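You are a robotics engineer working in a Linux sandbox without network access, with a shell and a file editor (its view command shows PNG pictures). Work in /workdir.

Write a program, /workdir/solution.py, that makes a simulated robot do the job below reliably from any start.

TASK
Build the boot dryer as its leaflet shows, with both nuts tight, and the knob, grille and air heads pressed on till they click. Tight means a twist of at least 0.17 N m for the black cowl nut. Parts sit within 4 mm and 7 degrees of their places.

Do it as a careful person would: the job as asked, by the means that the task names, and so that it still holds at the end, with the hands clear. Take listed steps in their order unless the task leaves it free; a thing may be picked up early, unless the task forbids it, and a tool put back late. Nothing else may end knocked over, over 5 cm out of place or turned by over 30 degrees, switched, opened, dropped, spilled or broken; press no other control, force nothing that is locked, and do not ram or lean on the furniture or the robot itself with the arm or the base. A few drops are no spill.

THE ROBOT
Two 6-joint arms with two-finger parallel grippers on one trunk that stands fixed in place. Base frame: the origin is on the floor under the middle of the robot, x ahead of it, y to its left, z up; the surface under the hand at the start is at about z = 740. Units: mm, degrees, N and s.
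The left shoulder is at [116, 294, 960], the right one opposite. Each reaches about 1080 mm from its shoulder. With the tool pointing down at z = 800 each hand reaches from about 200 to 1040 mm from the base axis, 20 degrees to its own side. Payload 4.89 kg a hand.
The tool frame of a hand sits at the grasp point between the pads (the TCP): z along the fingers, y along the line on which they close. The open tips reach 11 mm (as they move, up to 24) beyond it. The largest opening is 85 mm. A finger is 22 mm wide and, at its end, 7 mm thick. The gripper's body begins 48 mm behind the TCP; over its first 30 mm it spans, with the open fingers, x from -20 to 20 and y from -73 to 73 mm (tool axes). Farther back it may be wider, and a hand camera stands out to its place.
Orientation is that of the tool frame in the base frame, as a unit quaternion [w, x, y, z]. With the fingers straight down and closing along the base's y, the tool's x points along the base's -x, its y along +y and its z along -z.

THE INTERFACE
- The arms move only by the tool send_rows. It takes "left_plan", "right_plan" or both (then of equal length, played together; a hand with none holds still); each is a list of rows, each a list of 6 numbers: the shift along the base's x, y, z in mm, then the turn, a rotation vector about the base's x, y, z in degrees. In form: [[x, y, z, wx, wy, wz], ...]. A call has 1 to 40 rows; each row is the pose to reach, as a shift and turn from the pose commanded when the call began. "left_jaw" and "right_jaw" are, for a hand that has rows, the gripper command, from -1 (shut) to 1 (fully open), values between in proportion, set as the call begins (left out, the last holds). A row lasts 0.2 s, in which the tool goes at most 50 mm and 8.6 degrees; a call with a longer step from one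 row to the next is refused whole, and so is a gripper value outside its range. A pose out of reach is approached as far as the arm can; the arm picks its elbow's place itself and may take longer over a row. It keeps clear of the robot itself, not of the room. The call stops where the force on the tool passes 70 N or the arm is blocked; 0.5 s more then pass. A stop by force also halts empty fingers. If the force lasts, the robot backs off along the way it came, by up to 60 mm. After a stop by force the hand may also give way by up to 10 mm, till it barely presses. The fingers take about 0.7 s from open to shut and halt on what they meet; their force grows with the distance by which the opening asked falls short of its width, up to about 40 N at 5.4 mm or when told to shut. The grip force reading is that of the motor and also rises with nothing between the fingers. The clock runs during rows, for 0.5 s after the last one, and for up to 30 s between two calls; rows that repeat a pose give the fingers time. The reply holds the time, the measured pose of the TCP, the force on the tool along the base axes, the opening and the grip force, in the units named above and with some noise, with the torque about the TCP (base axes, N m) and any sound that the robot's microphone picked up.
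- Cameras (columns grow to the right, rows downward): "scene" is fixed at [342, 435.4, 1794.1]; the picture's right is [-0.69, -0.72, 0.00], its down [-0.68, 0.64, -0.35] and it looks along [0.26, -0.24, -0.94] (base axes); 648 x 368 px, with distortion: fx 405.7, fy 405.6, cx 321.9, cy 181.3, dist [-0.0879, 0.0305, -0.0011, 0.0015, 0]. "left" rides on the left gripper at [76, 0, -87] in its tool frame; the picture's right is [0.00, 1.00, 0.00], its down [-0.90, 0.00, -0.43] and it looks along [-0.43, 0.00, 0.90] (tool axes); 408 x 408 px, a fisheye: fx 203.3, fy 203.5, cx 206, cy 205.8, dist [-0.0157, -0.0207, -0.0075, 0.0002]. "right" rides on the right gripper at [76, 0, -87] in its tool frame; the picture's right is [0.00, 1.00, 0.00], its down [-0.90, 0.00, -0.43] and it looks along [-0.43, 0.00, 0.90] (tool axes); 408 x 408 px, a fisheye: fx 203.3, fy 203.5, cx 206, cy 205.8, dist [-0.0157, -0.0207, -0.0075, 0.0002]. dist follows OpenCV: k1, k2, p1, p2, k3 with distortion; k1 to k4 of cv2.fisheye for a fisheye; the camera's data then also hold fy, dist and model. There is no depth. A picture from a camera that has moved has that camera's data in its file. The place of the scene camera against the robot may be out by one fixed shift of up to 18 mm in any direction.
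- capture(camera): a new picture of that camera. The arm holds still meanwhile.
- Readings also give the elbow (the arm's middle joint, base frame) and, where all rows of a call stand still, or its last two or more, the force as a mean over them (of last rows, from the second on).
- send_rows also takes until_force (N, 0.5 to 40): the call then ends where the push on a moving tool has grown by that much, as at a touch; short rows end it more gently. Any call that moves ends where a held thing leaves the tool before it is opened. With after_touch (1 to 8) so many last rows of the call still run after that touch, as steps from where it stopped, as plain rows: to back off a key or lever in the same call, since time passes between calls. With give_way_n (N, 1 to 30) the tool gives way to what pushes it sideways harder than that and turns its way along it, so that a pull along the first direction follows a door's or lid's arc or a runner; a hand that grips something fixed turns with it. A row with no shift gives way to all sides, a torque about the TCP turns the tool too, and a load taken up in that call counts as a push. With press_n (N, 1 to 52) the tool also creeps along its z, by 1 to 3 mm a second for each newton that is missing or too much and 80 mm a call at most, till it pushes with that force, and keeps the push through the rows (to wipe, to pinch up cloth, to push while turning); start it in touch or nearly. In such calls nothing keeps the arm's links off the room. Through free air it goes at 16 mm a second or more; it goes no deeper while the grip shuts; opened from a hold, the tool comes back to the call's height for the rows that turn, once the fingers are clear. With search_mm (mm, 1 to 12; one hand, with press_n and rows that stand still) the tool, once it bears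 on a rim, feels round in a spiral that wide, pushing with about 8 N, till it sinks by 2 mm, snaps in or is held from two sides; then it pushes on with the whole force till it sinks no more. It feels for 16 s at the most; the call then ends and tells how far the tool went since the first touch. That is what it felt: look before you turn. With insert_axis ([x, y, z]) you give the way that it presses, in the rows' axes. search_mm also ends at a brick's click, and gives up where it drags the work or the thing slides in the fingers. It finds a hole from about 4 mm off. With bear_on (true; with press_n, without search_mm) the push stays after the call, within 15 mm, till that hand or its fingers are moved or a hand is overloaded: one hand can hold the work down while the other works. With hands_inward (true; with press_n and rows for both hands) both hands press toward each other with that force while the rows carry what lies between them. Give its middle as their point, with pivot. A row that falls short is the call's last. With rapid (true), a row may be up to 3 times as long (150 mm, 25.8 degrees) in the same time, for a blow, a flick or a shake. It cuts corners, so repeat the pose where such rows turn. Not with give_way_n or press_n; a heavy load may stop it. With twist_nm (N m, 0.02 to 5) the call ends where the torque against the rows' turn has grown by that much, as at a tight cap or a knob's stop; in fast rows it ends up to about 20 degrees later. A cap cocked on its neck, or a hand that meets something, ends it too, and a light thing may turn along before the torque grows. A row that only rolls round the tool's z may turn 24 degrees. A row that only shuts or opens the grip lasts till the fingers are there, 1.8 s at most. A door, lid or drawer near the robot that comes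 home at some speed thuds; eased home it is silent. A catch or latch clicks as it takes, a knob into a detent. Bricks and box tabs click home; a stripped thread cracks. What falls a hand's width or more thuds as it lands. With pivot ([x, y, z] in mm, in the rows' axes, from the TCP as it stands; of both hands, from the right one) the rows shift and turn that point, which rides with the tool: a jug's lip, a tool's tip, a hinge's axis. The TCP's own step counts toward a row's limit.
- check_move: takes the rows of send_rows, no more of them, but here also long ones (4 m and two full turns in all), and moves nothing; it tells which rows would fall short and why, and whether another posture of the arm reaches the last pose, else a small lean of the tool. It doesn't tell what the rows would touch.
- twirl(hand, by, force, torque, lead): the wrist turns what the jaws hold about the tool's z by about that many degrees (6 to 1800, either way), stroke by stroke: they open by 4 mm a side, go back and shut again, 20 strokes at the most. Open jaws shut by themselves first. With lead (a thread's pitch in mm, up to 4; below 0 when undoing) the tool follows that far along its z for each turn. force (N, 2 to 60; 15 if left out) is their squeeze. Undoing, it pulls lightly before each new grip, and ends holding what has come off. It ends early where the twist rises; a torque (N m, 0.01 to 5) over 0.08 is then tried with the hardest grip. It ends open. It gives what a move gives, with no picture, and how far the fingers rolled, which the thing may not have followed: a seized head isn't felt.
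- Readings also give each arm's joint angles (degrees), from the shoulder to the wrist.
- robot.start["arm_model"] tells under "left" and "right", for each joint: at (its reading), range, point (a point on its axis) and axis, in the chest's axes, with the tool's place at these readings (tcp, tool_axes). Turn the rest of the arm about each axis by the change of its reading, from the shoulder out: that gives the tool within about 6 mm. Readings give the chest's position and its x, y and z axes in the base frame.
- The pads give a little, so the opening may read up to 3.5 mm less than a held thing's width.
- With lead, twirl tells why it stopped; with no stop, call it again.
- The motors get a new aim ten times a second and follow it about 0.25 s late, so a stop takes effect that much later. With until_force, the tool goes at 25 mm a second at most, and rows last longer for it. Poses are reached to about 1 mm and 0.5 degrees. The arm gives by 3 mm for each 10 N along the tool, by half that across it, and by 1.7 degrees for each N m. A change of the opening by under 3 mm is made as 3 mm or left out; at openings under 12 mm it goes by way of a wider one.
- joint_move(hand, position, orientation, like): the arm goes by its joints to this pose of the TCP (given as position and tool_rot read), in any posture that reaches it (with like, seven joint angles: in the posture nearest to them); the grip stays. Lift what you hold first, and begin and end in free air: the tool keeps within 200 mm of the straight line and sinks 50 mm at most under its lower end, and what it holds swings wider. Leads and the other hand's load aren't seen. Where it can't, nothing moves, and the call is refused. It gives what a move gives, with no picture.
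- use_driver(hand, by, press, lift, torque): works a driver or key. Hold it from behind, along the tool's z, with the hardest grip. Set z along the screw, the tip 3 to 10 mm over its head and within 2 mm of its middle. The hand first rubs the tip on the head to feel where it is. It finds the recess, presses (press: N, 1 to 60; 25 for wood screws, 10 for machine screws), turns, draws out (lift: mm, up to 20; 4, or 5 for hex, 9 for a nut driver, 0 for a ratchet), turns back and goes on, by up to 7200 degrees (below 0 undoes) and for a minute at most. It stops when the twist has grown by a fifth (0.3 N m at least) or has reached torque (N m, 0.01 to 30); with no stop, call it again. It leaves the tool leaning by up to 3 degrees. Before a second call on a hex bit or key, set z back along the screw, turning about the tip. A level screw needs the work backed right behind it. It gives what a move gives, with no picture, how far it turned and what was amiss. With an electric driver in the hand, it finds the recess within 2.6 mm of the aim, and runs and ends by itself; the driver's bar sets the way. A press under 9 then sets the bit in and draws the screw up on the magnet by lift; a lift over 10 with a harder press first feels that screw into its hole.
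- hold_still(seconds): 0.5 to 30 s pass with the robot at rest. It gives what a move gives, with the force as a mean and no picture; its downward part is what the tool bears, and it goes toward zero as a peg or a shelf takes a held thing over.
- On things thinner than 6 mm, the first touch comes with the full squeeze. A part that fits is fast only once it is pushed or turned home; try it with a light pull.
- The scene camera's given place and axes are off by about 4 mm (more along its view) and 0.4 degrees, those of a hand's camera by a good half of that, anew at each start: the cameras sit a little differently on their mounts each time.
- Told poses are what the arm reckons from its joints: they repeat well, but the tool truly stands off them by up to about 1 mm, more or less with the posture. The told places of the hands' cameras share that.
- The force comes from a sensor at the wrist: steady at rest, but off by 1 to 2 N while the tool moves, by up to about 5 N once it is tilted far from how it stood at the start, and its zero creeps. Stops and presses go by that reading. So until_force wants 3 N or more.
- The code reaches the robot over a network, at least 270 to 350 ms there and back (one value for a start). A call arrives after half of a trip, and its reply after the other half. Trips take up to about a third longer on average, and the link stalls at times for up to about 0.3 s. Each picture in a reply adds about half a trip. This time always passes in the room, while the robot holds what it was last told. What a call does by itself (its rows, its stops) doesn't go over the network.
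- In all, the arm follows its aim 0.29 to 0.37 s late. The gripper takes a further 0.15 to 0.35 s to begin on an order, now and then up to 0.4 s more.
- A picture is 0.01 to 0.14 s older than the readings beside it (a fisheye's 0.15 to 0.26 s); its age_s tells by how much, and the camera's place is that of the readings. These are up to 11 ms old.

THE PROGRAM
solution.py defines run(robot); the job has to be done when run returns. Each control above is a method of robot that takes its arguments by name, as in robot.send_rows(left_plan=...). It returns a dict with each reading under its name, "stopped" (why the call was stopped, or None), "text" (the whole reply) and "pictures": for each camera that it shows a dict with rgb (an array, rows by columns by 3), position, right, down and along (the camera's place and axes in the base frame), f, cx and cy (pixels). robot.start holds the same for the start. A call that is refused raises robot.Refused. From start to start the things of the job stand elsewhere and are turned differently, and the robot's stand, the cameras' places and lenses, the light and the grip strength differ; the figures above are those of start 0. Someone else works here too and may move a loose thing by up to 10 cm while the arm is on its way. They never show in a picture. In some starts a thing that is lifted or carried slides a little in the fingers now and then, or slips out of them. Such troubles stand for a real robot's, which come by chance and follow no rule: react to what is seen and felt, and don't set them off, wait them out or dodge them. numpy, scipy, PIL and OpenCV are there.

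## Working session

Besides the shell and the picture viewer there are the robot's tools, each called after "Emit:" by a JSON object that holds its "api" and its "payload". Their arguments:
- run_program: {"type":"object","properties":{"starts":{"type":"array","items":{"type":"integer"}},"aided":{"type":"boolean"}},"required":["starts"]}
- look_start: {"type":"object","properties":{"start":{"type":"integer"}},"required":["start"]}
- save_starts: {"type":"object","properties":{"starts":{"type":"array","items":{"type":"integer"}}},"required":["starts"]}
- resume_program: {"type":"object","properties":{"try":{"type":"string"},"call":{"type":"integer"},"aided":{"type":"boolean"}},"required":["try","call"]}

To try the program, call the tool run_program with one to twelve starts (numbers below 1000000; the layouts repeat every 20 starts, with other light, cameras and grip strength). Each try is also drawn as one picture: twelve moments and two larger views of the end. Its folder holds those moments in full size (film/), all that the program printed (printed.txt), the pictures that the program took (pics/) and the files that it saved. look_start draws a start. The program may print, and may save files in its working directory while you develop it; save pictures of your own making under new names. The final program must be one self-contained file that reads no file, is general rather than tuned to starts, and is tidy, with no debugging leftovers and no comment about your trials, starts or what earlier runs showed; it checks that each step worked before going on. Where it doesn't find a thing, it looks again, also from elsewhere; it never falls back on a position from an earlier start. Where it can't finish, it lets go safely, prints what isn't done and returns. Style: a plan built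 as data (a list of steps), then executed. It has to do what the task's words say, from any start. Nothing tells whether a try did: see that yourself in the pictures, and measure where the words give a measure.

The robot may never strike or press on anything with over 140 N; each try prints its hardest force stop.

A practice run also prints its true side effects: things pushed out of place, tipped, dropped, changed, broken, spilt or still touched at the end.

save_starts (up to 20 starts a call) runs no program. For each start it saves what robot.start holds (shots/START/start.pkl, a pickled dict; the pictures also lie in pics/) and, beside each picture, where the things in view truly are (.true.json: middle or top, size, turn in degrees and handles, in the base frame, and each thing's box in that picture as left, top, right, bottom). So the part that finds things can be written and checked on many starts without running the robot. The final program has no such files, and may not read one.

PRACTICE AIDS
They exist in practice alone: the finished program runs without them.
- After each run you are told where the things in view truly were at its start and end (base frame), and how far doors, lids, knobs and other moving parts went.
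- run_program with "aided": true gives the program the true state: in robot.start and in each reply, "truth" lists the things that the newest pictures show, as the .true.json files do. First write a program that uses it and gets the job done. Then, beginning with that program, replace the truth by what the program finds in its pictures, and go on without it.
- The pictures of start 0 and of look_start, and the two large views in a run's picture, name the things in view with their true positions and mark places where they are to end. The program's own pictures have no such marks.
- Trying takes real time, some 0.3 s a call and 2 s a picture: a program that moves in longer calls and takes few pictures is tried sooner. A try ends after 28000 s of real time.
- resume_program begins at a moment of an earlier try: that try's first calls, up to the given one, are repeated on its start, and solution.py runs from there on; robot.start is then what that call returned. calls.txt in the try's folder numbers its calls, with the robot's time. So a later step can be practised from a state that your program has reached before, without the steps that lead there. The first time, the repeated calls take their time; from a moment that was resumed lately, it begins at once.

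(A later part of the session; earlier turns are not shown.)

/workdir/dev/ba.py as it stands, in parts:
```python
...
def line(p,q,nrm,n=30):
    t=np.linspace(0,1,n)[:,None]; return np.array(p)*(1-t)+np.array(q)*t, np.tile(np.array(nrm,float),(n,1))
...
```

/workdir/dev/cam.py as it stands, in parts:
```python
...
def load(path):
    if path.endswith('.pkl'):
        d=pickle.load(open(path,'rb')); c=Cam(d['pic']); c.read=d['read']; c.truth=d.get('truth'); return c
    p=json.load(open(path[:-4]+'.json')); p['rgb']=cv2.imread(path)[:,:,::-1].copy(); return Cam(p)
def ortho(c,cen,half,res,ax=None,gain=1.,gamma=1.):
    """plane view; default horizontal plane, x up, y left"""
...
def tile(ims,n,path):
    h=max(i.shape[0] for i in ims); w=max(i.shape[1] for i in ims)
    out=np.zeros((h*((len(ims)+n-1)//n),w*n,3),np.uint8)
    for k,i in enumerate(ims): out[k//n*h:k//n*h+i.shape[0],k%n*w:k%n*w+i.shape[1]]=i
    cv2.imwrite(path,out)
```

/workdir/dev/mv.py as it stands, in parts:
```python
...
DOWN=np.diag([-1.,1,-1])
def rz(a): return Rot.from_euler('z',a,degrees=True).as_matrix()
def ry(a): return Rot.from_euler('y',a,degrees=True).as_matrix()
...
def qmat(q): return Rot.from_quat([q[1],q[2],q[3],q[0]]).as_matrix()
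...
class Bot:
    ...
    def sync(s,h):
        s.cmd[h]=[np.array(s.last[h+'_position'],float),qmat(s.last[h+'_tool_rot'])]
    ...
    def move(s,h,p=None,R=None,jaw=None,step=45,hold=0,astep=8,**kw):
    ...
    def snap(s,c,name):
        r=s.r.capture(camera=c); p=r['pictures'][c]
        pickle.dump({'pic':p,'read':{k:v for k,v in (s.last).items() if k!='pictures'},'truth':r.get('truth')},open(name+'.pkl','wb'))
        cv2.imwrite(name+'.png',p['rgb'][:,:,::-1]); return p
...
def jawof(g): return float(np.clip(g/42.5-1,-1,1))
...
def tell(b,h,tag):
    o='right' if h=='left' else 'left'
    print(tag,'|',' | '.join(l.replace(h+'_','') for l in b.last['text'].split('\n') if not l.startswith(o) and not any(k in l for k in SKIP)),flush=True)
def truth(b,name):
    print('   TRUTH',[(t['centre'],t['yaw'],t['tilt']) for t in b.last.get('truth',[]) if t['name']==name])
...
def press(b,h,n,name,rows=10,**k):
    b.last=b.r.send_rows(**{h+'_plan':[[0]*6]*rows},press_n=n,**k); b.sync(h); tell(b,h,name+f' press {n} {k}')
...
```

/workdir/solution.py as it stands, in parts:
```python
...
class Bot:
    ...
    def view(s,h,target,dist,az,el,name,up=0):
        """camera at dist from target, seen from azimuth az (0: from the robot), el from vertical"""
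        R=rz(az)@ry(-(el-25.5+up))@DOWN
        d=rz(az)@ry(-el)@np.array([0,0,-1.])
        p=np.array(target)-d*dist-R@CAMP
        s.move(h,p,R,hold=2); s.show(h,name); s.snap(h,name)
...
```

View /tmp/a.png

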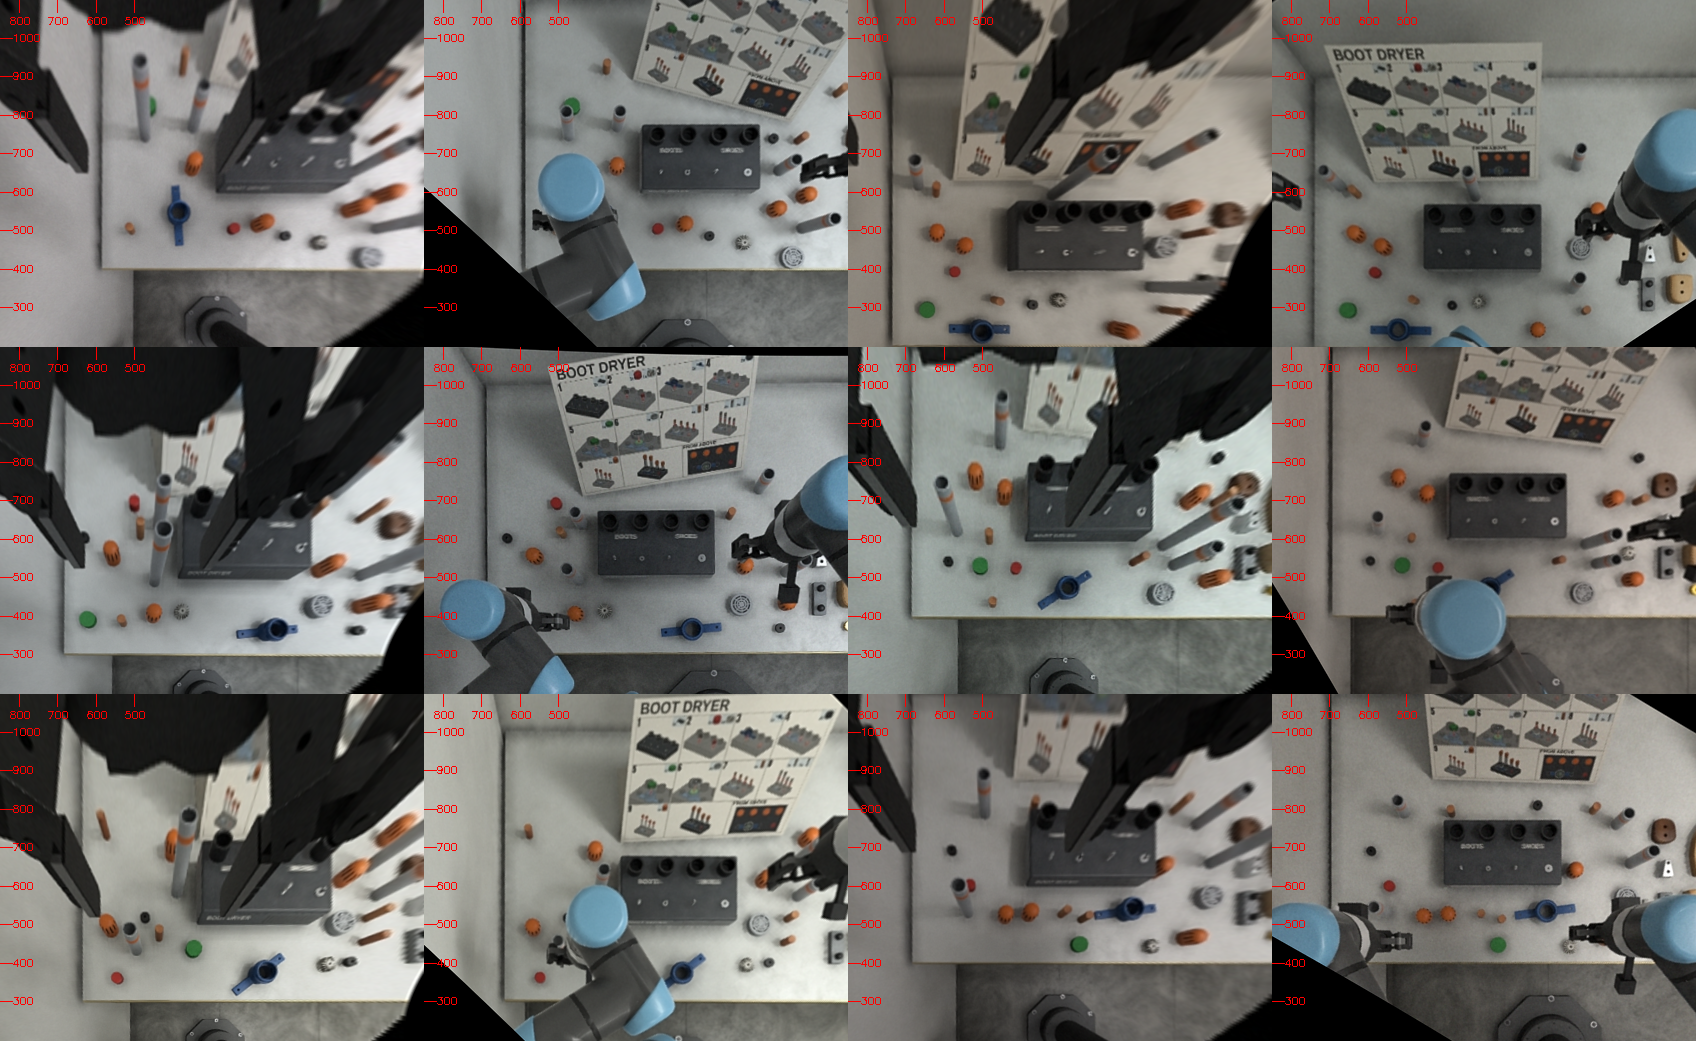

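```bash
cd /workdir/dev; cat > e5.py <<'EOF'
def tw(b,h,**k):
    b.last=b.r.twirl(hand=h,**k); b.sync(h); tell(b,h,f'twirl {k}')
def run(robot):
    b=Bot(robot); h='left'
    tw(b,h,by=1800,lead=1.0,torque=0.25); b.snap(h,'nut_tw2'); b.move(h); truth(b,'black cowl nut')
    if not b.last['stopped']: tw(b,h,by=1800,lead=1.0,torque=0.25); b.snap(h,'nut_tw2'); b.move(h); truth(b,'black cowl nut')
    b.move(h,b.cmd[h][0]+[0,0,100])
    b.move(h,[560,290,900],DOWN,jaw=-1); b.move(h,[560,290,770],hold=1)
    b.move(h,b.cmd[h][0]-[0,0,30],step=1,until_force=30); tell(b,h,'push30')
    b.move(h,b.cmd[h][0]+[0,0,1],hold=2); tell(b,h,'up1')
    b.move(h,b.cmd[h][0]+[0,0,4],hold=2); tell(b,h,'up4')
    press(b,h,20,'p20')
    b.move(h,hold=2); tell(b,h,'still')
    b.move(h,b.cmd[h][0]+[0,0,1],hold=2); tell(b,h,'up1')
    b.move(h,b.cmd[h][0]+[0,0,4],hold=2); tell(b,h,'up4')
    b.move(h,b.cmd[h][0]+[0,0,20],hold=2); tell(b,h,'up20')
    b.move(h,[560,290,1000],hold=1); b.sync(h); b.move(h,[560,200,1000],DOWN,hold=1)
    b.move('right',[560,-60,1050],rz(90)@ry(-55)@DOWN,hold=2)
    for yaw in (0,90):
        for g in (85,40,0):
            b.move(h,None,rz(yaw)@DOWN,jaw=jawof(g),hold=6); b.snap('right',f'g{yaw}_{g}')
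            if yaw==0: b.snap('left',f'own_{g}')
    b.move('right',[560,-160,1050],rz(90)@ry(-75)@DOWN,hold=2); b.snap('right','arm')
    r=robot.check_move(left_plan=[[-313,300,-230,0,0,0]]); print(r)
    r=robot.check_move(left_plan=[[-200,0,-100,0,0,0],[-400,0,-230,0,0,0],[600,0,0,0,0,0]]); print(r)
EOF
cat mv.py e5.py > ../solution.py; tail -3 ../runs/006_start0/calls.txt
```

```text
93 276.8 s twirl
94 277.2 s capture
95 278.6 s send_rows
```

Emit:
{"api": "resume_program", "payload": {"try": "006_start0", "call": 95, "aided": true}}

```text
start 0: the program ran to its end; ended at 404 s after 39 calls; force stops 0; side effects: none; picture: runs/007_start0/film.png
truly, at the start (base frame, mm): fan wheel middle [469.0, 29.0, 747.0], turned -73.0 degrees; fan cowl middle [539.0, 391.0, 757.0], turned 4.0 degrees; dust filter middle [817.0, 467.0, 748.0], turned 79.0 degrees; cedar cartridge middle [499.0, 510.0, 761.0], turned 33.0 degrees; long air tube middle [746.0, 476.0, 810.0], turned -175.0 degrees; cedar cartridge middle [851.0, -211.0, 761.0], turned -33.0 degrees; long air tube middle [506.0, -123.0, 810.0], turned -129.0 degrees; cedar cartridge middle [912.0, 379.0, 761.0], turned 115.0 degrees; short air tube middle [769.0, 351.0, 785.0], turned 112.0 degrees; cedar cartridge middle [730.0, -111.0, 761.0], turned -101.0 degrees; short air tube middle [654.0, -64.0, 785.0], turned 167.0 degrees; fan grille middle [430.0, -93.0, 749.0], turned -112.0 degrees; heat knob middle [504.0, 249.0, 749.0], turned 53.0 degrees; black cowl nut middle [486.0, 117.0, 747.0], turned 89.0 degrees; black cowl nut middle [734.0, -46.0, 747.0], turned 54.0 degrees; air head middle [515.0, 182.0, 762.0], turned -162.0 degrees
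truly, at the end (base frame, mm): fan wheel middle [633.0, 185.0, 804.0], turned -74.0 degrees; fan cowl middle [634.0, 186.0, 812.0], turned -90.0 degrees; dust filter middle [817.0, 467.0, 748.0], turned 79.0 degrees; cedar cartridge middle [499.0, 510.0, 761.0], turned 33.0 degrees; long air tube middle [746.0, 476.0, 810.0], turned -175.0 degrees; cedar cartridge middle [851.0, -211.0, 761.0], turned -33.0 degrees; long air tube middle [506.0, -123.0, 810.0], turned -129.0 degrees; cedar cartridge middle [912.0, 379.0, 761.0], turned 115.0 degrees; short air tube middle [769.0, 351.0, 785.0], turned 112.0 degrees; cedar cartridge middle [730.0, -111.0, 761.0], turned -101.0 degrees; short air tube middle [654.0, -64.0, 785.0], turned 167.0 degrees; fan grille middle [430.0, -93.0, 749.0], turned -112.0 degrees; heat knob middle [634.0, 38.0, 806.0], turned -40.0 degrees; black cowl nut middle [634.0, 251.0, 808.0], turned 43.0 degrees; black cowl nut middle [734.0, -46.0, 747.0], turned 54.0 degrees; air head middle [515.0, 182.0, 762.0], turned -162.0 degrees
 pose from here)", 'left hand would fall short': "row 2, 3 (row 2: the arm would meet the robot's body; short by 55.0 mm and 0.0 degrees; no clear posture reaches the last pose from here)", 'truth': [{'name': 'fan wheel', 'centre': [633.0, 185.0, 804.0], 'size': [38.0, 38.0, 14.0], 'yaw': -74.0, 'tilt': 0, 'foot_top_z': [797.0, 811.0]}, {'name': 'fan cowl', 'centre': [634.0, 186.0, 812.0], 'size': [156.0, 58.0, 34.0], 'yaw': -90.0, 'tilt': 0, 'foot_top_z': [795.0, 829.0]}, {'name': 'dust filter', 'centre': [817.0, 467.0, 748.0], 'size': [41.0, 41.0, 16.0], 'yaw': 79.0, 'tilt': 0, 'foot_top_z': [740.0, 756.0]}, {'name': 'cedar cartridge', 'centre': [499.0, 510.0, 761.0], 'size': [20.0, 20.0, 42.0], 'yaw': 33.0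, 'tilt': 0, 'foot_top_z': [740.0, 782.0]}, {'name': 'long air tube', 'centre': [746.0, 476.0, 810.0], 'size': [30.0, 30.0, 140.0], 'yaw': -175.0, 'tilt': 0, 'foot_top_z': [740.0, 880.0]}, {'name': 'cedar cartridge', 'centre': [851.0, -211.0, 761.0], 'size': [20.0, 20.0, 42.0], 'yaw': -33.0, 'tilt': 0, 'foot_top_z': [740.0, 782.0]}, {'name': 'long air tube', 'centre': [506.0, -123.0, 810.0], 'size': [30.0, 30.0, 140.0], 'yaw': -129.0, 'tilt': 0, 'foot_top_z': [740.0, 880.0]}, {'name': 'cedar cartridge', 'centre': [912.0, 379.0, 761.0], 'size': [20.0, 20.0, 42.0], 'yaw': 115.0, 'tilt': 0, 'foot_top_z': [740.0, 782.0]}, {'name': 'short air tube', 'centre': [769.0, 351.0, 785.0], 'size': [30.0, 30.0, 90.0], 'yaw': 112.0, 'tilt': 0, 'foot_top_z': [740.0, 830.0]}, {'name': 'cedar cartridge', 'centre': [730.0, -111.0, 761.0], 'size': [20.0, 20.0, 42.0], 'yaw': -101.0, 'tilt': 0, 'foot_top_z': [740.0, 782.0]}, {'name': 'short air tube', 'centre': [654.0, -64.0, 785.0], 'size': [30.0, 30.0, 90.0], 'yaw': 167.0, 'tilt': 0, 'foot_top_z': [740.0, 830.0]}, {'name': 'fan grille', 'centre': [430.0, -93.0, 749.0], 'size': [58.0, 58.0, 18.0], 'yaw': -112.0, 'tilt': 0, 'foot_top_z': [740.0, 758.0]}, {'name': 'heat knob', 'centre': [634.0, 38.0, 806.0], 'size': [28.0, 28.0, 18.0], 'yaw': -40.0, 'tilt': 0, 'foot_top_z': [797.0, 815.0]}, {'name': 'black cowl nut', 'centre': [634.0, 251.0, 808.0], 'size': [25.0, 25.0, 14.0], 'yaw': 43.0, 'tilt': 0, 'foot_top_z': [801.0, 815.0]}, {'name': 'black cowl nut', 'centre': [734.0, -46.0, 747.0], 'size': [25.0, 25.0, 14.0], 'yaw': 54.0, 'tilt': 0, 'foot_top_z': [740.0, 754.0]}, {'name': 'air head', 'centre': [515.0, 182.0, 762.0], 'size': [39.0, 39.0, 44.0], 'yaw': -162.0, 'tilt': 0, 'foot_top_z': [740.0, 784.0]}], 'pictures': {}}
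```

```bash
cd /workdir/runs/007*; sed 's/stopped in row \([0-9]*\) (left hand): the force on the tool changed.*/TOUCH \1/' printed.txt | cut -c1-300 | head -12
```

```text
twirl {'by': 1800, 'lead': 1.0, 'torque': 0.25} | time: 327.6 | position: [633.6, 250.3, 829.0] | wrist_force: [0.4, -0.1, 0.4] | mean force: [0.29, -0.23, 0.22] | moment: [0.01, 0.08, -0.02] | finger_gap: 36.5 | gripper_force: 0.1 | fingers rolled: 483.0 | strokes: 5 | stopped: the twist at the wri
   TRUTH [([634.0, 251.0, 808.0], 46.0, 0), ([734.0, -46.0, 747.0], 54.0, 0)]
twirl {'by': 1800, 'lead': 1.0, 'torque': 0.25} | time: 342.6 | position: [633.5, 250.1, 829.1] | wrist_force: [0.6, 0.1, 0.3] | mean force: [0.28, 0.15, 0.3] | moment: [-0.01, 0.1, 0.0] | finger_gap: 36.5 | gripper_force: 0.1 | fingers rolled: 0.0 | strokes: 2 | stopped: the twist at the wrist rose
   TRUTH [([634.0, 251.0, 808.0], 43.0, 0), ([734.0, -46.0, 747.0], 54.0, 0)]
push30 | time: 355.3 | position: [560.4, 289.8, 763.5] | wrist_force: [0.1, -0.5, 2.3] | moment: [0.01, 0.04, -0.01] | finger_gap: 0.0 | gripper_force: 29.0 | TOUCH 20
up1 | time: 357.0 | position: [560.4, 289.8, 763.5] | wrist_force: [0.2, -0.1, 1.1] | mean force: [0.34, -0.03, 1.03] | moment: [0.01, 0.03, -0.01] | finger_gap: 0.0 | gripper_force: 28.9
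up4 | time: 358.6 | position: [560.2, 289.9, 767.4] | wrist_force: [0.3, -0.2, 0.4] | mean force: [0.32, -0.14, 0.32] | moment: [0.02, 0.04, -0.01] | finger_gap: 0.0 | gripper_force: 29.2
p20 press 20 {} | time: 361.6 | position: [560.1, 290.1, 763.2] | wrist_force: [-4.5, 0.6, 19.5] | mean force: [-4.09, 0.31, 17.65] | moment: [0.02, 0.14, 0.0] | finger_gap: 0.0 | gripper_force: 29.3
still | time: 363.2 | position: [560.1, 290.1, 763.2] | wrist_force: [-4.5, 0.4, 19.4] | mean force: [-4.52, 0.36, 19.44] | moment: [0.03, 0.15, 0.0] | finger_gap: 0.0 | gripper_force: 29.2
up1 | time: 364.8 | position: [560.1, 290.1, 763.2] | wrist_force: [-4.0, 0.1, 16.8] | mean force: [-3.9, 0.23, 16.98] | moment: [0.06, 0.1, -0.01] | finger_gap: 0.0 | gripper_force: 29.3
SHORT left [560.1 290.1 768.2] [560.2, 290.1, 763.2] None
up4 | time: 366.4 | position: [560.2, 290.1, 763.2] | wrist_force: [-1.1, -0.1, 6.6] | mean force: [-1.26, -0.01, 7.06] | moment: [0.04, 0.06, -0.01] | finger_gap: 0.0 | gripper_force: 28.8
```

```bash
cd /workdir/dev; grep -o "^{'stopped.*'truth'" ../runs/007_start0/printed.txt | cut -c1-700; cat > t3.py <<'EOF'
from ba import *
D='../runs/007_start0/'
ims=[]
for yaw in (0,90):
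  for g in (85,40,0):
    c=load(D+f'g{yaw}_{g}.pkl'); R=qmat(c.read['left_tool_rot']); t=np.array(c.read['left_position'])
    u=R[:,0] if yaw==0 else R[:,1]
    im=ortho(c,t-R[:,2]*100,(140,140),.5,(u,R[:,2]),gamma=.5)
    for a in range(-140,141,20):
        cv2.line(im,(280+2*a,0),(280+2*a,560),(0,200,255) if a else (0,0,255),1); cv2.putText(im,str(a),(282+2*a,10),0,.35,(255,0,0))
        cv2.line(im,(0,280+2*a),(560,280+2*a),(0,200,255),1); cv2.putText(im,str(a-100),(0,278+2*a),0,.35,(255,0,0))
    im=(im*.45+.55*ortho(c,t-R[:,2]*100,(140,140),.5,(u,R[:,2]),gamma=.5)).astype(np.uint8)
    ims.append(im); print(c.pos,t,c.read['left_finger_gap'])
tile(ims,3,'/tmp/a.png')
EOF
python3 t3.py
```

```text
{'stopped': None, 'text': "left hand would fall short: row 1 (row 1: the arm would meet the robot's body; short by 104.0 mm and 0.0 degrees; another posture of the arm reaches the last pose)", 'left hand would fall short': "row 1 (row 1: the arm would meet the robot's body; short by 104.0 mm and 0.0 degrees; another posture of the arm reaches the last pose)", 'truth'
{'stopped': None, 'text': "left hand would fall short: row 2, 3 (row 2: the arm would meet the robot's body; short by 55.0 mm and 0.0 degrees; no clear posture reaches the last pose from here)", 'left hand would fall short': "row 2, 3 (row 2: the arm would meet the robot's body; short by 55.0 mm and 0.0 degrees; no clear posture reaches the last pose from here)", 'truth'
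[ 559.8 -174.9 1038.2] [559.6 200.1 999.3] 85.1
[ 559.8 -174.8 1038.2] [559.6 200.1 999.3] 39.9
[ 559.8 -174.8 1038.2] [559.6 200.1 999.3] 0.0
[ 559.8 -174.8 1038.2] [559.5 200.1 999.2] 85.1
[ 559.8 -174.8 1038.2] [559.5 200.1 999.3] 39.5
[ 559.8 -174.9 1038.2] [559.5 200.1 999.3] 0.0
```

View /tmp/a.png

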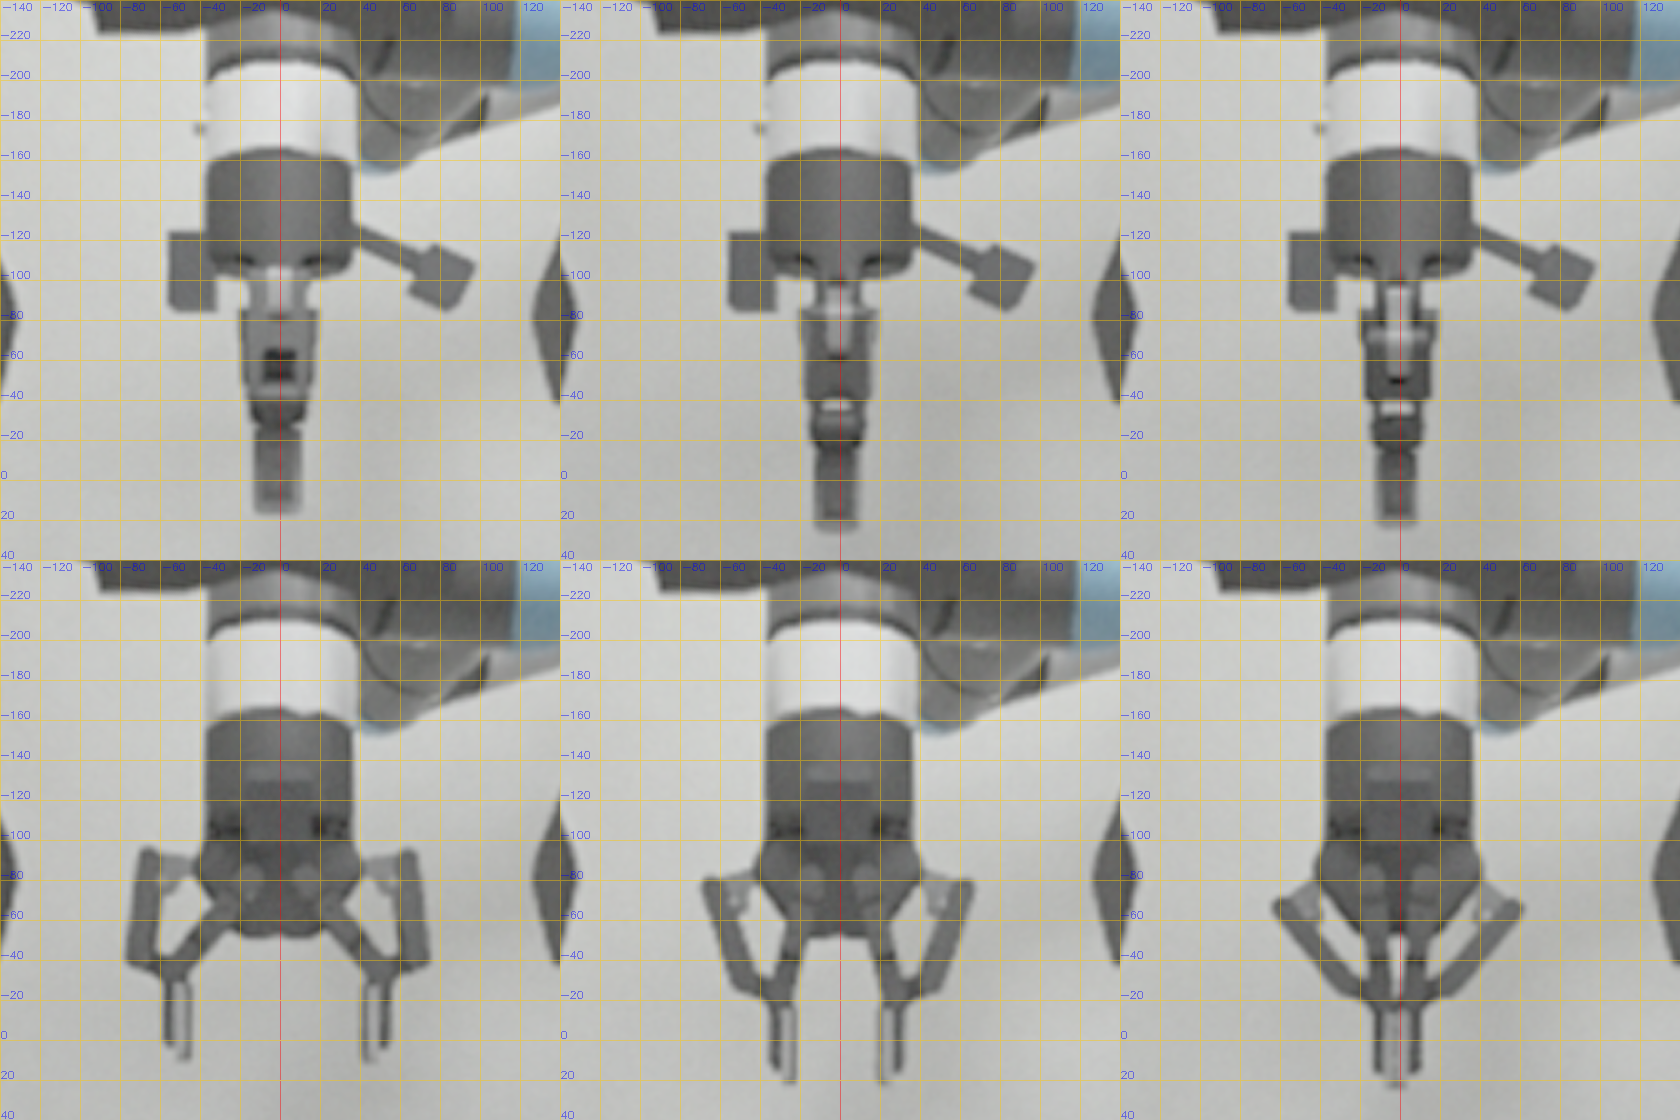

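```bash
mkdir -p /workdir/src; cd /workdir/src; cat > 10_geometry.py <<'EOF'
# ------------------------------------------------------------------ geometry

UP = np.array([0.0, 0.0, 1.0])
DOWN = np.diag([-1.0, 1.0, -1.0])


def rot(degrees):
    return cv2.Rodrigues(np.radians(np.asarray(degrees, float)))[0]


def rotvec(matrix):
    return Rotation.from_matrix(matrix).as_rotvec(degrees=True)


def spin(yaw):
    return rot([0, 0, yaw])


def unit(v):
    return v / (np.linalg.norm(v, axis=-1, keepdims=True) + 1e-12)


def wrap(angle, period=360.0):
    return (angle + period / 2) % period - period / 2


def lean_to(axis):
    """The shortest turn that takes the vertical to this axis, as a rotation vector."""
    side = np.cross(UP, axis)
    if np.linalg.norm(side) < 1e-9:
        return np.array([0.0 if axis[2] > 0 else 180.0, 0, 0])
    return unit(side) * math.degrees(math.atan2(np.linalg.norm(side), axis[2]))


def pose(position, yaw=0.0, tilt=0.0):
    """A hand's pose: place, yaw and lean. The tilt is about the line on which the fingers close."""
    return np.array([*position, yaw, *(tilt * spin(yaw)[:2, 1])], float)


def attitude(p):
    return rot([p[4], p[5], 0]) @ spin(p[3]) @ DOWN


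def pose_of(position, matrix, yaw_near):
    lean = lean_to(-matrix[:, 2])
    flat = rot(-lean) @ matrix @ DOWN
    yaw = math.degrees(math.atan2(flat[1, 0], flat[0, 0]))
    return np.array([*position, yaw_near + wrap(yaw - yaw_near), lean[0], lean[1]])


def raised(p, by):
    return p + np.array([0, 0, by, 0, 0, 0])


def at_height(p, z):
    return raised(p, z - p[2])


def between(a, b, step, turn):
    """Evenly spaced poses after a, up to and including b."""
    d = b - a
    swing = np.linalg.norm(d[3:])
    n = max(1, math.ceil(np.linalg.norm(d[:3]) / step), math.ceil(swing / turn))
    return [a + d * k / n for k in range(1, n + 1)]


@dataclass
class Frame:
    """Where a rigid thing is: its origin and its axes (as columns)."""
    origin: np.ndarray
    axes: np.ndarray = field(default_factory=lambda: np.eye(3))

    def out(self, points):
        return np.asarray(points, float) @ self.axes.T + self.origin

    def into(self, points):
        return (np.asarray(points, float) - self.origin) @ self.axes

    def __matmul__(self, other):
        return Frame(self.out(other.origin), self.axes @ other.axes)

    def inverse(self):
        return Frame(-self.origin @ self.axes, self.axes.T)

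    def nudged(self, step):
        return Frame(self.origin + step[:3], rot(step[3:6]) @ self.axes)

    @property
    def yaw(self):
        return math.degrees(math.atan2(self.axes[1, 0], self.axes[0, 0]))

    @property
    def tilt(self):
        return math.degrees(math.acos(np.clip(self.axes[2, 2], -1, 1)))


def standing(x, y, z=TABLE, yaw=0.0):
    return Frame(np.array([x, y, z], float), spin(yaw))


def tool_frame(p):
    return Frame(p[:3].copy(), attitude(p))


@dataclass
class Solid:
    """A box between two corners of a frame or, if round, the cylinder within that box."""
    frame: Frame
    low: tuple
    high: tuple
    round: bool = False

    def distance(self, points):
        half = (np.array(self.high) - self.low) / 2
        q = np.abs(self.frame.into(points) - self.low - half)
        if self.round:
            d = np.stack([np.hypot(q[..., 0], q[..., 1]) - half[0], q[..., 2] - half[2]], -1)
        else:
            d = q - half
        return np.linalg.norm(np.maximum(d, 0), axis=-1) + np.minimum(d.max(-1), 0)

    def hides(self, eye, points):
        """Which points lie behind this solid, as seen from the eye."""
        start = self.frame.into(eye)
        way = self.frame.into(points) - start + 1e-9
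        a, b = (self.low - start) / way, (self.high - start) / way
        enter, leave = np.minimum(a, b), np.maximum(a, b)
        if self.round:
            o = start[:2] - (np.array(self.high[:2]) + self.low[:2]) / 2
            radius = (self.high[0] - self.low[0]) / 2
            w2, ow = (way[..., :2] ** 2).sum(-1), way[..., :2] @ o
            root = np.sqrt(np.maximum(ow ** 2 - w2 * (o @ o - radius ** 2), 0))
            enter[..., 0], leave[..., 0] = (-ow - root) / w2, (-ow + root) / w2
        enter, leave = enter.max(-1), leave.min(-1)
        return (enter < leave) & (enter < 1) & (leave > 0)


def post(frame, radius, bottom, top, at=(0, 0)):
    return Solid(frame, (at[0] - radius, at[1] - radius, bottom), (at[0] + radius, at[1] + radius, top), True)


def clearance(balls, solids):
    """The least distance between any ball (x, y, z, radius) and any solid."""
    return min(((s.distance(balls[:, :3]) - balls[:, 3]).min() for s in solids), default=1e3)


def chain(a, b, radius, count):
    return [[*p, radius] for p in np.linspace(a, b, count)]


def placed(frame, balls):
    return np.c_[frame.out(balls[:, :3]), balls[:, 3]]


EOF
cat > 20_arm.py <<'EOF'
# ------------------------------------------------------------------ the robot

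def tip_reach(gap):
    """How far the finger tips reach beyond the TCP at this opening."""
    return math.sqrt(57.15 ** 2 - (gap / 2 - 4.9) ** 2) - 33.2


@lru_cache(maxsize=None)
def hand_balls(gap):
    """The gripper with its camera as balls in the tool frame."""
    half, tip = gap / 2, tip_reach(gap)
    balls = [[0, 0, -100, 43], [0, 0, -140, 41], [0, 0, -180, 41], [81, 0, -101, 20], [55, 0, -116, 11]]
    balls += [[-45, y, z, 18] for y in (-8, 8) for z in (-97, -113)]
    balls += [[0, y, -70, 21] for y in (-15, 0, 15)]
    knee = np.array([np.interp(gap, (0, 40, 85), v) for v in ((55, 61, 62), (-66, -76, -89))])
    for s in (-1, 1):
        for x in (-10, 0, 10):
            balls += [[x, s * (half + y), tip - 1, 1] for y in (1, 6)]
            balls += chain((0.7 * x, s * (half + 9.5), tip - 10), (0.7 * x, s * (half + 9.5), tip - 40), 4.5, 5)
        for x in (-7, 7):
            balls += chain((x, s * (half + 12), tip - 44), (x, s * (half + 26), tip - 49), 7.5, 3)
            balls += chain((0.6 * x, s * (half + 26), tip - 54), (0.6 * x, s * knee[0], knee[1]), 8, 6)
            balls += chain((1.8 * x, s * (half + 8), tip - 48), (1.8 * x, s * 14, -77), 8, 5)
        balls += chain((0, s * knee[0], knee[1]), (0, s * 35, -84), 11, 3)
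    return np.array(balls, float)


def hand_solids(frame, gap):
    """The fingers and the palm as far as they block the hand camera's view."""
    half, tip = gap / 2, tip_reach(gap)
    return [Solid(frame, (-14, half - 2, -40), (14, half + 16, tip + 3)),
            Solid(frame, (-14, -half - 16, -40), (14, 2 - half, tip + 3)),
            Solid(frame, (-22, half - 2, -200), (22, 80, tip - 35)),
            Solid(frame, (-22, -80, -200), (22, 2 - half, tip - 35)),
            Solid(frame, (-24, -80, -200), (24, 80, -46))]


class Trouble(Exception):
    """A step did not go as planned."""


class Arm:
    """One arm: its readings, its kinematics and its moves."""

    def __init__(self, robot, side):
        self.robot, self.side = robot, side
        start = robot.start
        model = start["arm_model"][side]
        chest = Frame(np.array(start["chest position"], float), np.array(start["chest axes"], float).T)
        self.joints = [i for i, axis in enumerate(model["axis"]) if np.linalg.norm(axis) > 0.5]
        self.zero = np.array(model["at"], float)[self.joints]
        self.limits = np.array(model["range"], float)[self.joints].T
        self.pivots = chest.out(np.array(model["point"])[self.joints])
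        self.shafts = unit(np.array(model["axis"], float)[self.joints]) @ chest.axes.T
        self.tool = chest @ Frame(np.array(model["tcp"], float), np.array(model["tool_axes"], float).T)
        self.mount = np.zeros(6)
        self.pose = np.zeros(6)
        self.heard = ""
        self.note(start)
        self.zero_yaw = self.pose[3]
        self.home = self.pose.copy()

    def note(self, reply):
        w, x, y, z = reply[self.side + "_tool_rot"]
        matrix = Rotation.from_quat([x, y, z, w]).as_matrix()
        self.pose = pose_of(reply[self.side + "_position"], matrix, self.pose[3])
        self.gap = reply[self.side + "_finger_gap"]
        self.force = np.array(reply[self.side + "_wrist_force"], float)
        self.moment = np.array(reply[self.side + "_moment"], float)
        self.stopped = reply["stopped"]
        self.heard += str(reply.get("heard", ""))
        self.reply = reply

    def forward(self, angles):
        """The tool's frame, and each joint's pivot and shaft, at these joint angles."""
        link, pivots, shafts = Frame(np.zeros(3)), [], []
        for pivot, shaft, angle in zip(self.pivots, self.shafts, angles - self.zero):
            pivots.append(link.out(pivot))
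            shafts.append(link.axes @ shaft)
            turn = rot(shaft * angle)
            link = link @ Frame(pivot - turn @ pivot, turn)
        return link @ self.tool, np.array(pivots), np.array(shafts)

    def solve(self, p, angles=None):
        """The joint angles for a pose, a little inside their ranges; None if there are none."""
        goal = tool_frame(p)
        if angles is None:
            a, b = (v[:2] - self.pivots[0, :2] for v in (self.tool.origin, goal.origin))
            swing = wrap(math.degrees(math.atan2(b[1], b[0]) - math.atan2(a[1], a[0])))
            angles = self.zero.copy()
            angles[0] += swing * self.shafts[0, 2]
            angles[5] += (p[3] - self.zero_yaw - swing) * self.shafts[5, 2]
        low, high = self.limits[0] + (3, 3, 10, 3, 3, 3), self.limits[1] - 3
        for _ in range(25):
            angles = np.clip(angles, low, high)
            tool, pivots, shafts = self.forward(angles)
            error = np.r_[goal.origin - tool.origin, 200 * cv2.Rodrigues(goal.axes @ tool.axes.T)[0].ravel()]
            if np.linalg.norm(error) < 1:
                return angles
            rates = np.r_[np.cross(shafts, tool.origin - pivots).T, 200 * shafts.T]
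            step = np.degrees(np.linalg.solve(rates.T @ rates + 100 * np.eye(6), rates.T @ error))
            angles = angles + step * min(1, 25 / np.abs(step).max())
        return None

    def link_balls(self, angles):
        """Elbow, forearm and wrist as balls."""
        tool, pivots, _ = self.forward(angles)
        elbow, wrist, knuckle = pivots[2:5]
        outward = unit(wrist - knuckle)
        hub = tool.out([0, 0, -242])
        return np.array(chain(elbow, elbow - 130 * outward, 60, 3) + chain(elbow, wrist, 42, 8)
                        + chain(wrist + 20 * outward, knuckle, 42, 4) + chain(knuckle, hub, 44, 3)
                        + chain(tool.out([0, 0, -262]), tool.out([0, 0, -215]), 44, 2))

    def rows(self, poses):
        back = attitude(self.pose).T
        rows, last = [], np.zeros(3)
        for p in poses:
            turn = rotvec(attitude(p) @ back)
            other = turn - 360 * unit(turn)
            last = other if np.linalg.norm(other - last) < np.linalg.norm(turn - last) else turn
            rows.append([float(v) for v in (*(p[:3] - self.pose[:3]), *last)])
        return rows

    def reaches(self, *waypoints):
        """Asks the robot whether it can go this way without meeting itself or its limits."""
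        poses = []
        for a, b in zip((self.pose, *waypoints), waypoints):
            poses += between(a, b, 200, 45)
        reply = self.robot.check_move(**{self.side + "_plan": self.rows(poses)})
        return "would fall short" not in reply["text"]

    def move(self, *waypoints, gap=None, step=42.0, settle=1, **options):
        """Goes through the waypoints in straight lines; tells whether it got to the last."""
        poses = []
        for a, b in zip((self.pose, *waypoints), waypoints):
            poses += between(a, b, step, 7.5) + [b]
        poses = poses[:-1] + poses[-1:] * settle
        if gap is not None:
            options[self.side + "_jaw"] = float(np.clip(gap / 42.5 - 1, -1, 1))
        while poses:
            batch, poses = poses[:36], poses[36:]
            rows = self.rows(batch + batch[-1:] * bool(poses))
            reply = self.robot.send_rows(**{self.side + "_plan": rows}, **options)
            self.pose = min(batch, key=lambda p: np.linalg.norm(p[:3] - reply[self.side + "_position"])) \
                if reply["stopped"] and abs(batch[-1][3] - self.pose[3]) > 170 else batch[-1]
            self.note(reply)
            miss = self.pose - batch[-1]
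            if self.stopped or np.linalg.norm(miss[:3]) > 6 or np.linalg.norm(miss[3:]) > 4:
                return False
            if poses and np.linalg.norm(miss[:3]) > 1:
                poses = between(self.pose, poses[0], step, 7.5) + poses[1:]
        return True

    def grip(self, gap):
        """Opens or shuts the fingers on the spot."""
        self.note(self.robot.send_rows(**{self.side + "_plan": [[0.0] * 6],
                                          self.side + "_jaw": float(np.clip(gap / 42.5 - 1, -1, 1))}))

    def lower(self, z, force, step=2.0):
        """Goes straight down to this height; tells whether a push of that force ended it."""
        self.move(at_height(self.pose, z), step=step, until_force=force)
        return bool(self.stopped)


EOF
cat > 00_head.py <<'EOF'
import math
from dataclasses import dataclass, field
from functools import lru_cache

import cv2
import numpy as np
from scipy import ndimage
from scipy.spatial.transform import Rotation

TABLE = 740.0


EOF
cd ../dev; cat > e6.py <<'EOF'
import pickle
SK=('joint angles','elbow','chest','allow a turn','tool_rot')
def tell(a,tag):
    o='right' if a.side=='left' else 'left'
    print(tag,'|',' | '.join(l.replace(a.side+'_','')[:70] for l in a.reply['text'].split('\n') if not l.startswith(o) and not any(k in l for k in SK)),flush=True)
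def snap(a,name):
    r=a.robot.capture(camera=a.side); pickle.dump({'pic':r['pictures'][a.side],'read':{k:v for k,v in a.reply.items() if k!='pictures'},'truth':r.get('truth')},open(name+'.pkl','wb')); return r
def truth(r,name): print('   TRUTH',[(t['centre'],t['yaw'],t['tilt'],t['foot_top_z']) for t in r.get('truth',[]) if t['name']==name])
def gpose(xy,dia,tip,yaw,t,z0=740):
    p=pose([*xy,z0+tip+8*math.cos(math.radians(t))+11*abs(math.sin(math.radians(t)))],yaw,t)
    p[:3]-=(tip_reach(dia)-8)*attitude(p)[:,2]; return p
def pick(a,xy,dia,tip,yaw,t,name,safe):
    p=gpose(xy,dia,tip,yaw,t); print(name,'wall',607-(lambda b:(b[:,1]+b[:,3]).max())(a.link_balls(a.solve(p))))
    a.move(at_height(a.pose,safe),at_height(p,safe),raised(p,60),gap=dia+14); snap(a,name+'_pre')
    a.lower(p[2],5,5); a.grip(0); tell(a,name+' grip'); a.move(raised(p,40)); snap(a,name+'_held')
def put(a,xy,z,dia,tip,yaw,t,name,tn,safe,depth,forces):
    p=gpose(xy,dia,tip,yaw,t,z)
    a.move(at_height(a.pose,safe),at_height(p,safe),p); a.move(p); snap(a,name+'_over'); off=p[2]-z
    for f in forces:
        a.lower(p[2]-depth,f,1.5); tell(a,f'{name} F{f} foot {a.pose[2]-off:.1f}')
    snap(a,name+'_in'); a.grip(dia+12); a.move(raised(a.pose,50)); truth(snap(a,name+'_done'),tn)
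def run(robot):
    a=Arm(robot,'left'); b=Arm(robot,'right'); b.move(pose([350,-600,1100]))
    S=lambda i:(718.7,149.2+(i-1.5)*73.8)
    pick(a,(817,467),41,8,140,18,'filter',960)
    put(a,(634.4,185.2),838,41,8,0,18,'filter','dust filter',960,30,[4])
    pick(a,(430,-93),58,5,-80,0,'grille',960)
    put(a,(634.4,185.2),845,58,5,-90,0,'grille','fan grille',960,35,[5,15,28])
    pick(a,(912,379),20,30,60,0,'cart',960)
    put(a,S(3),832,20,30,0,0,'cart','cedar cartridge',960,45,[4])
    pick(a,(769,351),30,62,-30,0,'tube',960)
    put(a,S(3),850,30,62,-90,0,'tube','short air tube',990,60,[4,12])
    pick(a,(515,182),39,8,-50,0,'head',960)
    put(a,S(3),910,39,8,-90,0,'head','air head',980,50,[5,15,28])
EOF
cat ../src/00*.py ../src/10*.py ../src/20*.py e6.py > ../solution.py; tail -3 ../runs/007_start0/calls.txt; sed -n 96,108p ../runs/007_start0/calls.txt
```

```text
132 403.4 s capture
133 403.9 s check_move
134 404.3 s check_move
96 327.6 s twirl
97 327.9 s capture
98 329.3 s send_rows
99 342.6 s twirl
100 343.0 s capture
101 344.4 s send_rows
102 345.9 s send_rows
103 348.6 s send_rows
104 350.4 s send_rows
105 355.3 s send_rows
106 357.0 s send_rows
107 358.6 s send_rows
108 361.6 s send_rows
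```

```bash
cd /workdir/src; python3 - <<'EOF'
s=open('20_arm.py').read()
s=s.replace('''            reply = self.robot.send_rows(**{self.side + "_plan": rows}, **options)
            self.pose = min(batch, key=lambda p: np.linalg.norm(p[:3] - reply[self.side + "_position"])) \\
                if reply["stopped"] and abs(batch[-1][3] - self.pose[3]) > 170 else batch[-1]
            self.note(reply)
''','''            self.note(self.robot.send_rows(**{self.side + "_plan": rows}, **options))
''')
s=s.replace('''        self.pose = np.zeros(6)
        self.heard = ""
        self.note(start)
        self.zero_yaw = self.pose[3]
''','''        self.zero_yaw = pose_of(self.tool.origin, self.tool.axes, 0.0)[3]
        self.heard = ""
        self.note(start)
''')
s=s.replace('''        self.pose = pose_of(reply[self.side + "_position"], matrix, self.pose[3])
''','''        self.angles = np.array(reply[self.side + "_joint angles"], float)[self.joints]
        turned = (self.angles - self.zero)[[0, 5]] @ self.shafts[[0, 5], 2]
        self.pose = pose_of(reply[self.side + "_position"], matrix, self.zero_yaw + turned)
''')
open('20_arm.py','w').write(s)
EOF
cd ../dev; sed -i "s/8,140,18,/8,140,-22,/; s/41,8,0,18,/41,8,0,-22,/" e6.py; cat ../src/00*.py ../src/10*.py ../src/20*.py e6.py > ../solution.py; cd ..; python3 -c "
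from solution import *
import time
class R: start=pickle.load(open('shots/0/start.pkl','rb'))
a=Arm(R,'left'); print(a.pose, len(hand_balls(40)))
for xy,y,t in (((817,467),140,-22),((817,467),0,0),((430,-93),-80,0),((912,379),60,0),((769,351),-30,0),((499,510),90,-20)):
    t0=time.time(); q=a.solve(gpose(xy,30,5,y,t)); b=a.link_balls(q); print(q.round(),(b[:,1]+b[:,3]).max(),time.time()-t0)
"
```

```text
[4.63400000e+02 4.51300000e+02 1.04090000e+03 3.15025783e-15
 0.00000000e+00 1.14591521e-01] 116
[ -8.  59.  55.  99. 106. 134.] 578.7846469269848 0.001630544662475586
[-14.  50.  75. 125.  90. -14.] 627.9757046277591 0.001077413558959961
[ 42.  37. 101. 138.  90. -38.] 304.559449291196 0.0011551380157470703
[ -6.  63.  49. 112.  90.  54.] 556.2038697426115 0.001169443130493164
[ -5.  45.  85. 130.  90. -35.] 530.0898733275344 0.0009999275207519531
[-18.  24. 134. 164. 109.  71.] 573.0787772331894 0.001050710678100586
```

Emit:
{"api": "resume_program", "payload": {"try": "007_start0", "call": 102, "aided": true}}

```text
start 0: the program ran to its end; ended at 517 s after 76 calls; force stops 0; side effects: none; picture: runs/008_start0/film.png
truly, at the start (base frame, mm): fan wheel middle [469.0, 29.0, 747.0], turned -73.0 degrees; fan cowl middle [539.0, 391.0, 757.0], turned 4.0 degrees; dust filter middle [817.0, 467.0, 748.0], turned 79.0 degrees; cedar cartridge middle [499.0, 510.0, 761.0], turned 33.0 degrees; long air tube middle [746.0, 476.0, 810.0], turned -175.0 degrees; cedar cartridge middle [851.0, -211.0, 761.0], turned -33.0 degrees; long air tube middle [506.0, -123.0, 810.0], turned -129.0 degrees; cedar cartridge middle [912.0, 379.0, 761.0], turned 115.0 degrees; short air tube middle [769.0, 351.0, 785.0], turned 112.0 degrees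; cedar cartridge middle [730.0, -111.0, 761.0], turned -101.0 degrees; short air tube middle [654.0, -64.0, 785.0], turned 167.0 degrees; fan grille middle [430.0, -93.0, 749.0], turned -112.0 degrees; heat knob middle [504.0, 249.0, 749.0], turned 53.0 degrees; black cowl nut middle [486.0, 117.0, 747.0], turned 89.0 degrees; black cowl nut middle [734.0, -46.0, 747.0], turned 54.0 degrees; air head middle [515.0, 182.0, 762.0], turned -162.0 degrees
truly, at the end (base frame, mm): fan cowl middle [635.0, 186.0, 812.0], turned -90.0 degrees; dust filter middle [634.0, 186.0, 826.0], turned -58.0 degrees; cedar cartridge middle [499.0, 510.0, 761.0], turned 33.0 degrees; long air tube middle [746.0, 476.0, 810.0], turned -175.0 degrees; cedar cartridge middle [851.0, -211.0, 761.0], turned -33.0 degrees; long air tube middle [506.0, -123.0, 810.0], turned -129.0 degrees; short air tube middle [719.0, 261.0, 846.0], turned 57.0 degrees; cedar cartridge middle [730.0, -111.0, 761.0], turned -101.0 degrees; short air tube middle [654.0, -64.0, 785.0], turned 167.0 degrees; fan grille middle [635.0, 186.0, 830.0], turned -122.0 degrees; heat knob middle [634.0, 38.0, 806.0], turned -40.0 degrees; black cowl nut middle [634.0, 251.0, 808.0], turned 43.0 degrees; black cowl nut middle [734.0, -46.0, 747.0], turned 54.0 degrees; air head middle [719.0, 261.0, 899.0], turned 163.0 degrees; air head middle [553.0, -51.0, 762.0], turned 149.0 degrees; air head middle [662.0, 354.0, 762.0], turned -159.0 degrees
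art wall 50.79247714046778
cart grip | time: 430.5 | position: [912.6, 379.2, 793.7] | wrist_force: [0.2, -0.3, 1.3] | mean force: [0.35, -0.3, 1.07] | moment: [0.04, 0.01, -0.01] | finger_gap: 19.8 | gripper_force: 39.8
cart F4 foot 799.1 | time: 444.8 | position: [719.5, 259.7, 852.8] | wrist_force: [1.6, 0.2, 0.2] | moment: [0.02, 0.03, -0.02] | finger_gap: 19.8 | gripper_force: 39.8 | stopped in row 25 (left hand): the force on the tool changed by as muc
   TRUTH [([499.0, 510.0, 761.0], 33.0, 0, [740.0, 782.0]), ([851.0, -211.0, 761.0], -33.0, 0, [740.0, 782.0]), ([719.0, 261.0, 816.0], 56.0, 0, [795.0, 837.0]), ([730.0, -111.0, 761.0], -101.0, 0, [740.0, 782.0])]
tube wall 76.90950947051124
tube grip | time: 459.3 | position: [768.7, 350.9, 825.5] | wrist_force: [0.5, -0.5, 1.0] | mean force: [0.38, -0.46, 0.81] | moment: [0.03, 0.08, 0.0] | finger_gap: 29.6 | gripper_force: 40.3
tube F4 foot 801.6 | time: 475.5 | position: [718.7, 260.3, 886.7] | wrist_force: [0.0, -0.1, 1.8] | moment: [0.05, 0.03, 0.0] | finger_gap: 29.6 | gripper_force: 39.7 | stopped in row 36 (left hand): the force on the tool changed by as muc
tube F12 foot 801.6 | time: 477.6 | position: [718.6, 260.2, 886.7] | wrist_force: [0.3, -0.3, 1.7] | moment: [0.05, 0.03, -0.01] | finger_gap: 29.6 | gripper_force: 39.9 | stopped in row 6 (left hand): the force on the tool changed by as much
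   TRUTH [([719.0, 261.0, 846.0], 52.0, 0, [801.0, 891.0]), ([654.0, -64.0, 785.0], 167.0, 0, [740.0, 830.0])]
head wall 173.8014523308707
head grip | time: 492.1 | position: [515.4, 181.6, 770.7] | wrist_force: [0.0, -0.1, 1.2] | mean force: [0.06, -0.39, 1.27] | moment: [0.03, 0.0, -0.01] | finger_gap: 38.8 | gripper_force: 39.5
head F5 foot 886.0 | time: 504.8 | position: [718.5, 259.4, 916.1] | wrist_force: [0.1, -0.3, 0.7] | moment: [0.03, 0.03, 0.02] | finger_gap: 38.8 | gripper_force: 39.9 | stopped in row 19 (left hand): the force on the tool changed by as muc
head F15 foot 880.8 | time: 507.9 | position: [718.7, 259.6, 910.9] | wrist_force: [0.4, -0.2, 0.1] | moment: [0.03, 0.05, 0.0] | finger_gap: 38.8 | gripper_force: 40.1 | stopped in row 11 (left hand): the force on the tool changed by as muc
head F28 foot 871.4 | time: 511.9 | position: [719.1, 259.7, 901.5] | wrist_force: [-3.4, -1.3, 24.2] | moment: [0.04, 0.15, -0.05] | finger_gap: 38.4 | gripper_force: 39.3 | heard: snap
   TRUTH [([719.0, 261.0, 899.0], 163.0, 0, [877.0, 921.0]), ([553.0, -51.0, 762.0], 149.0, 0, [740.0, 784.0])]
```

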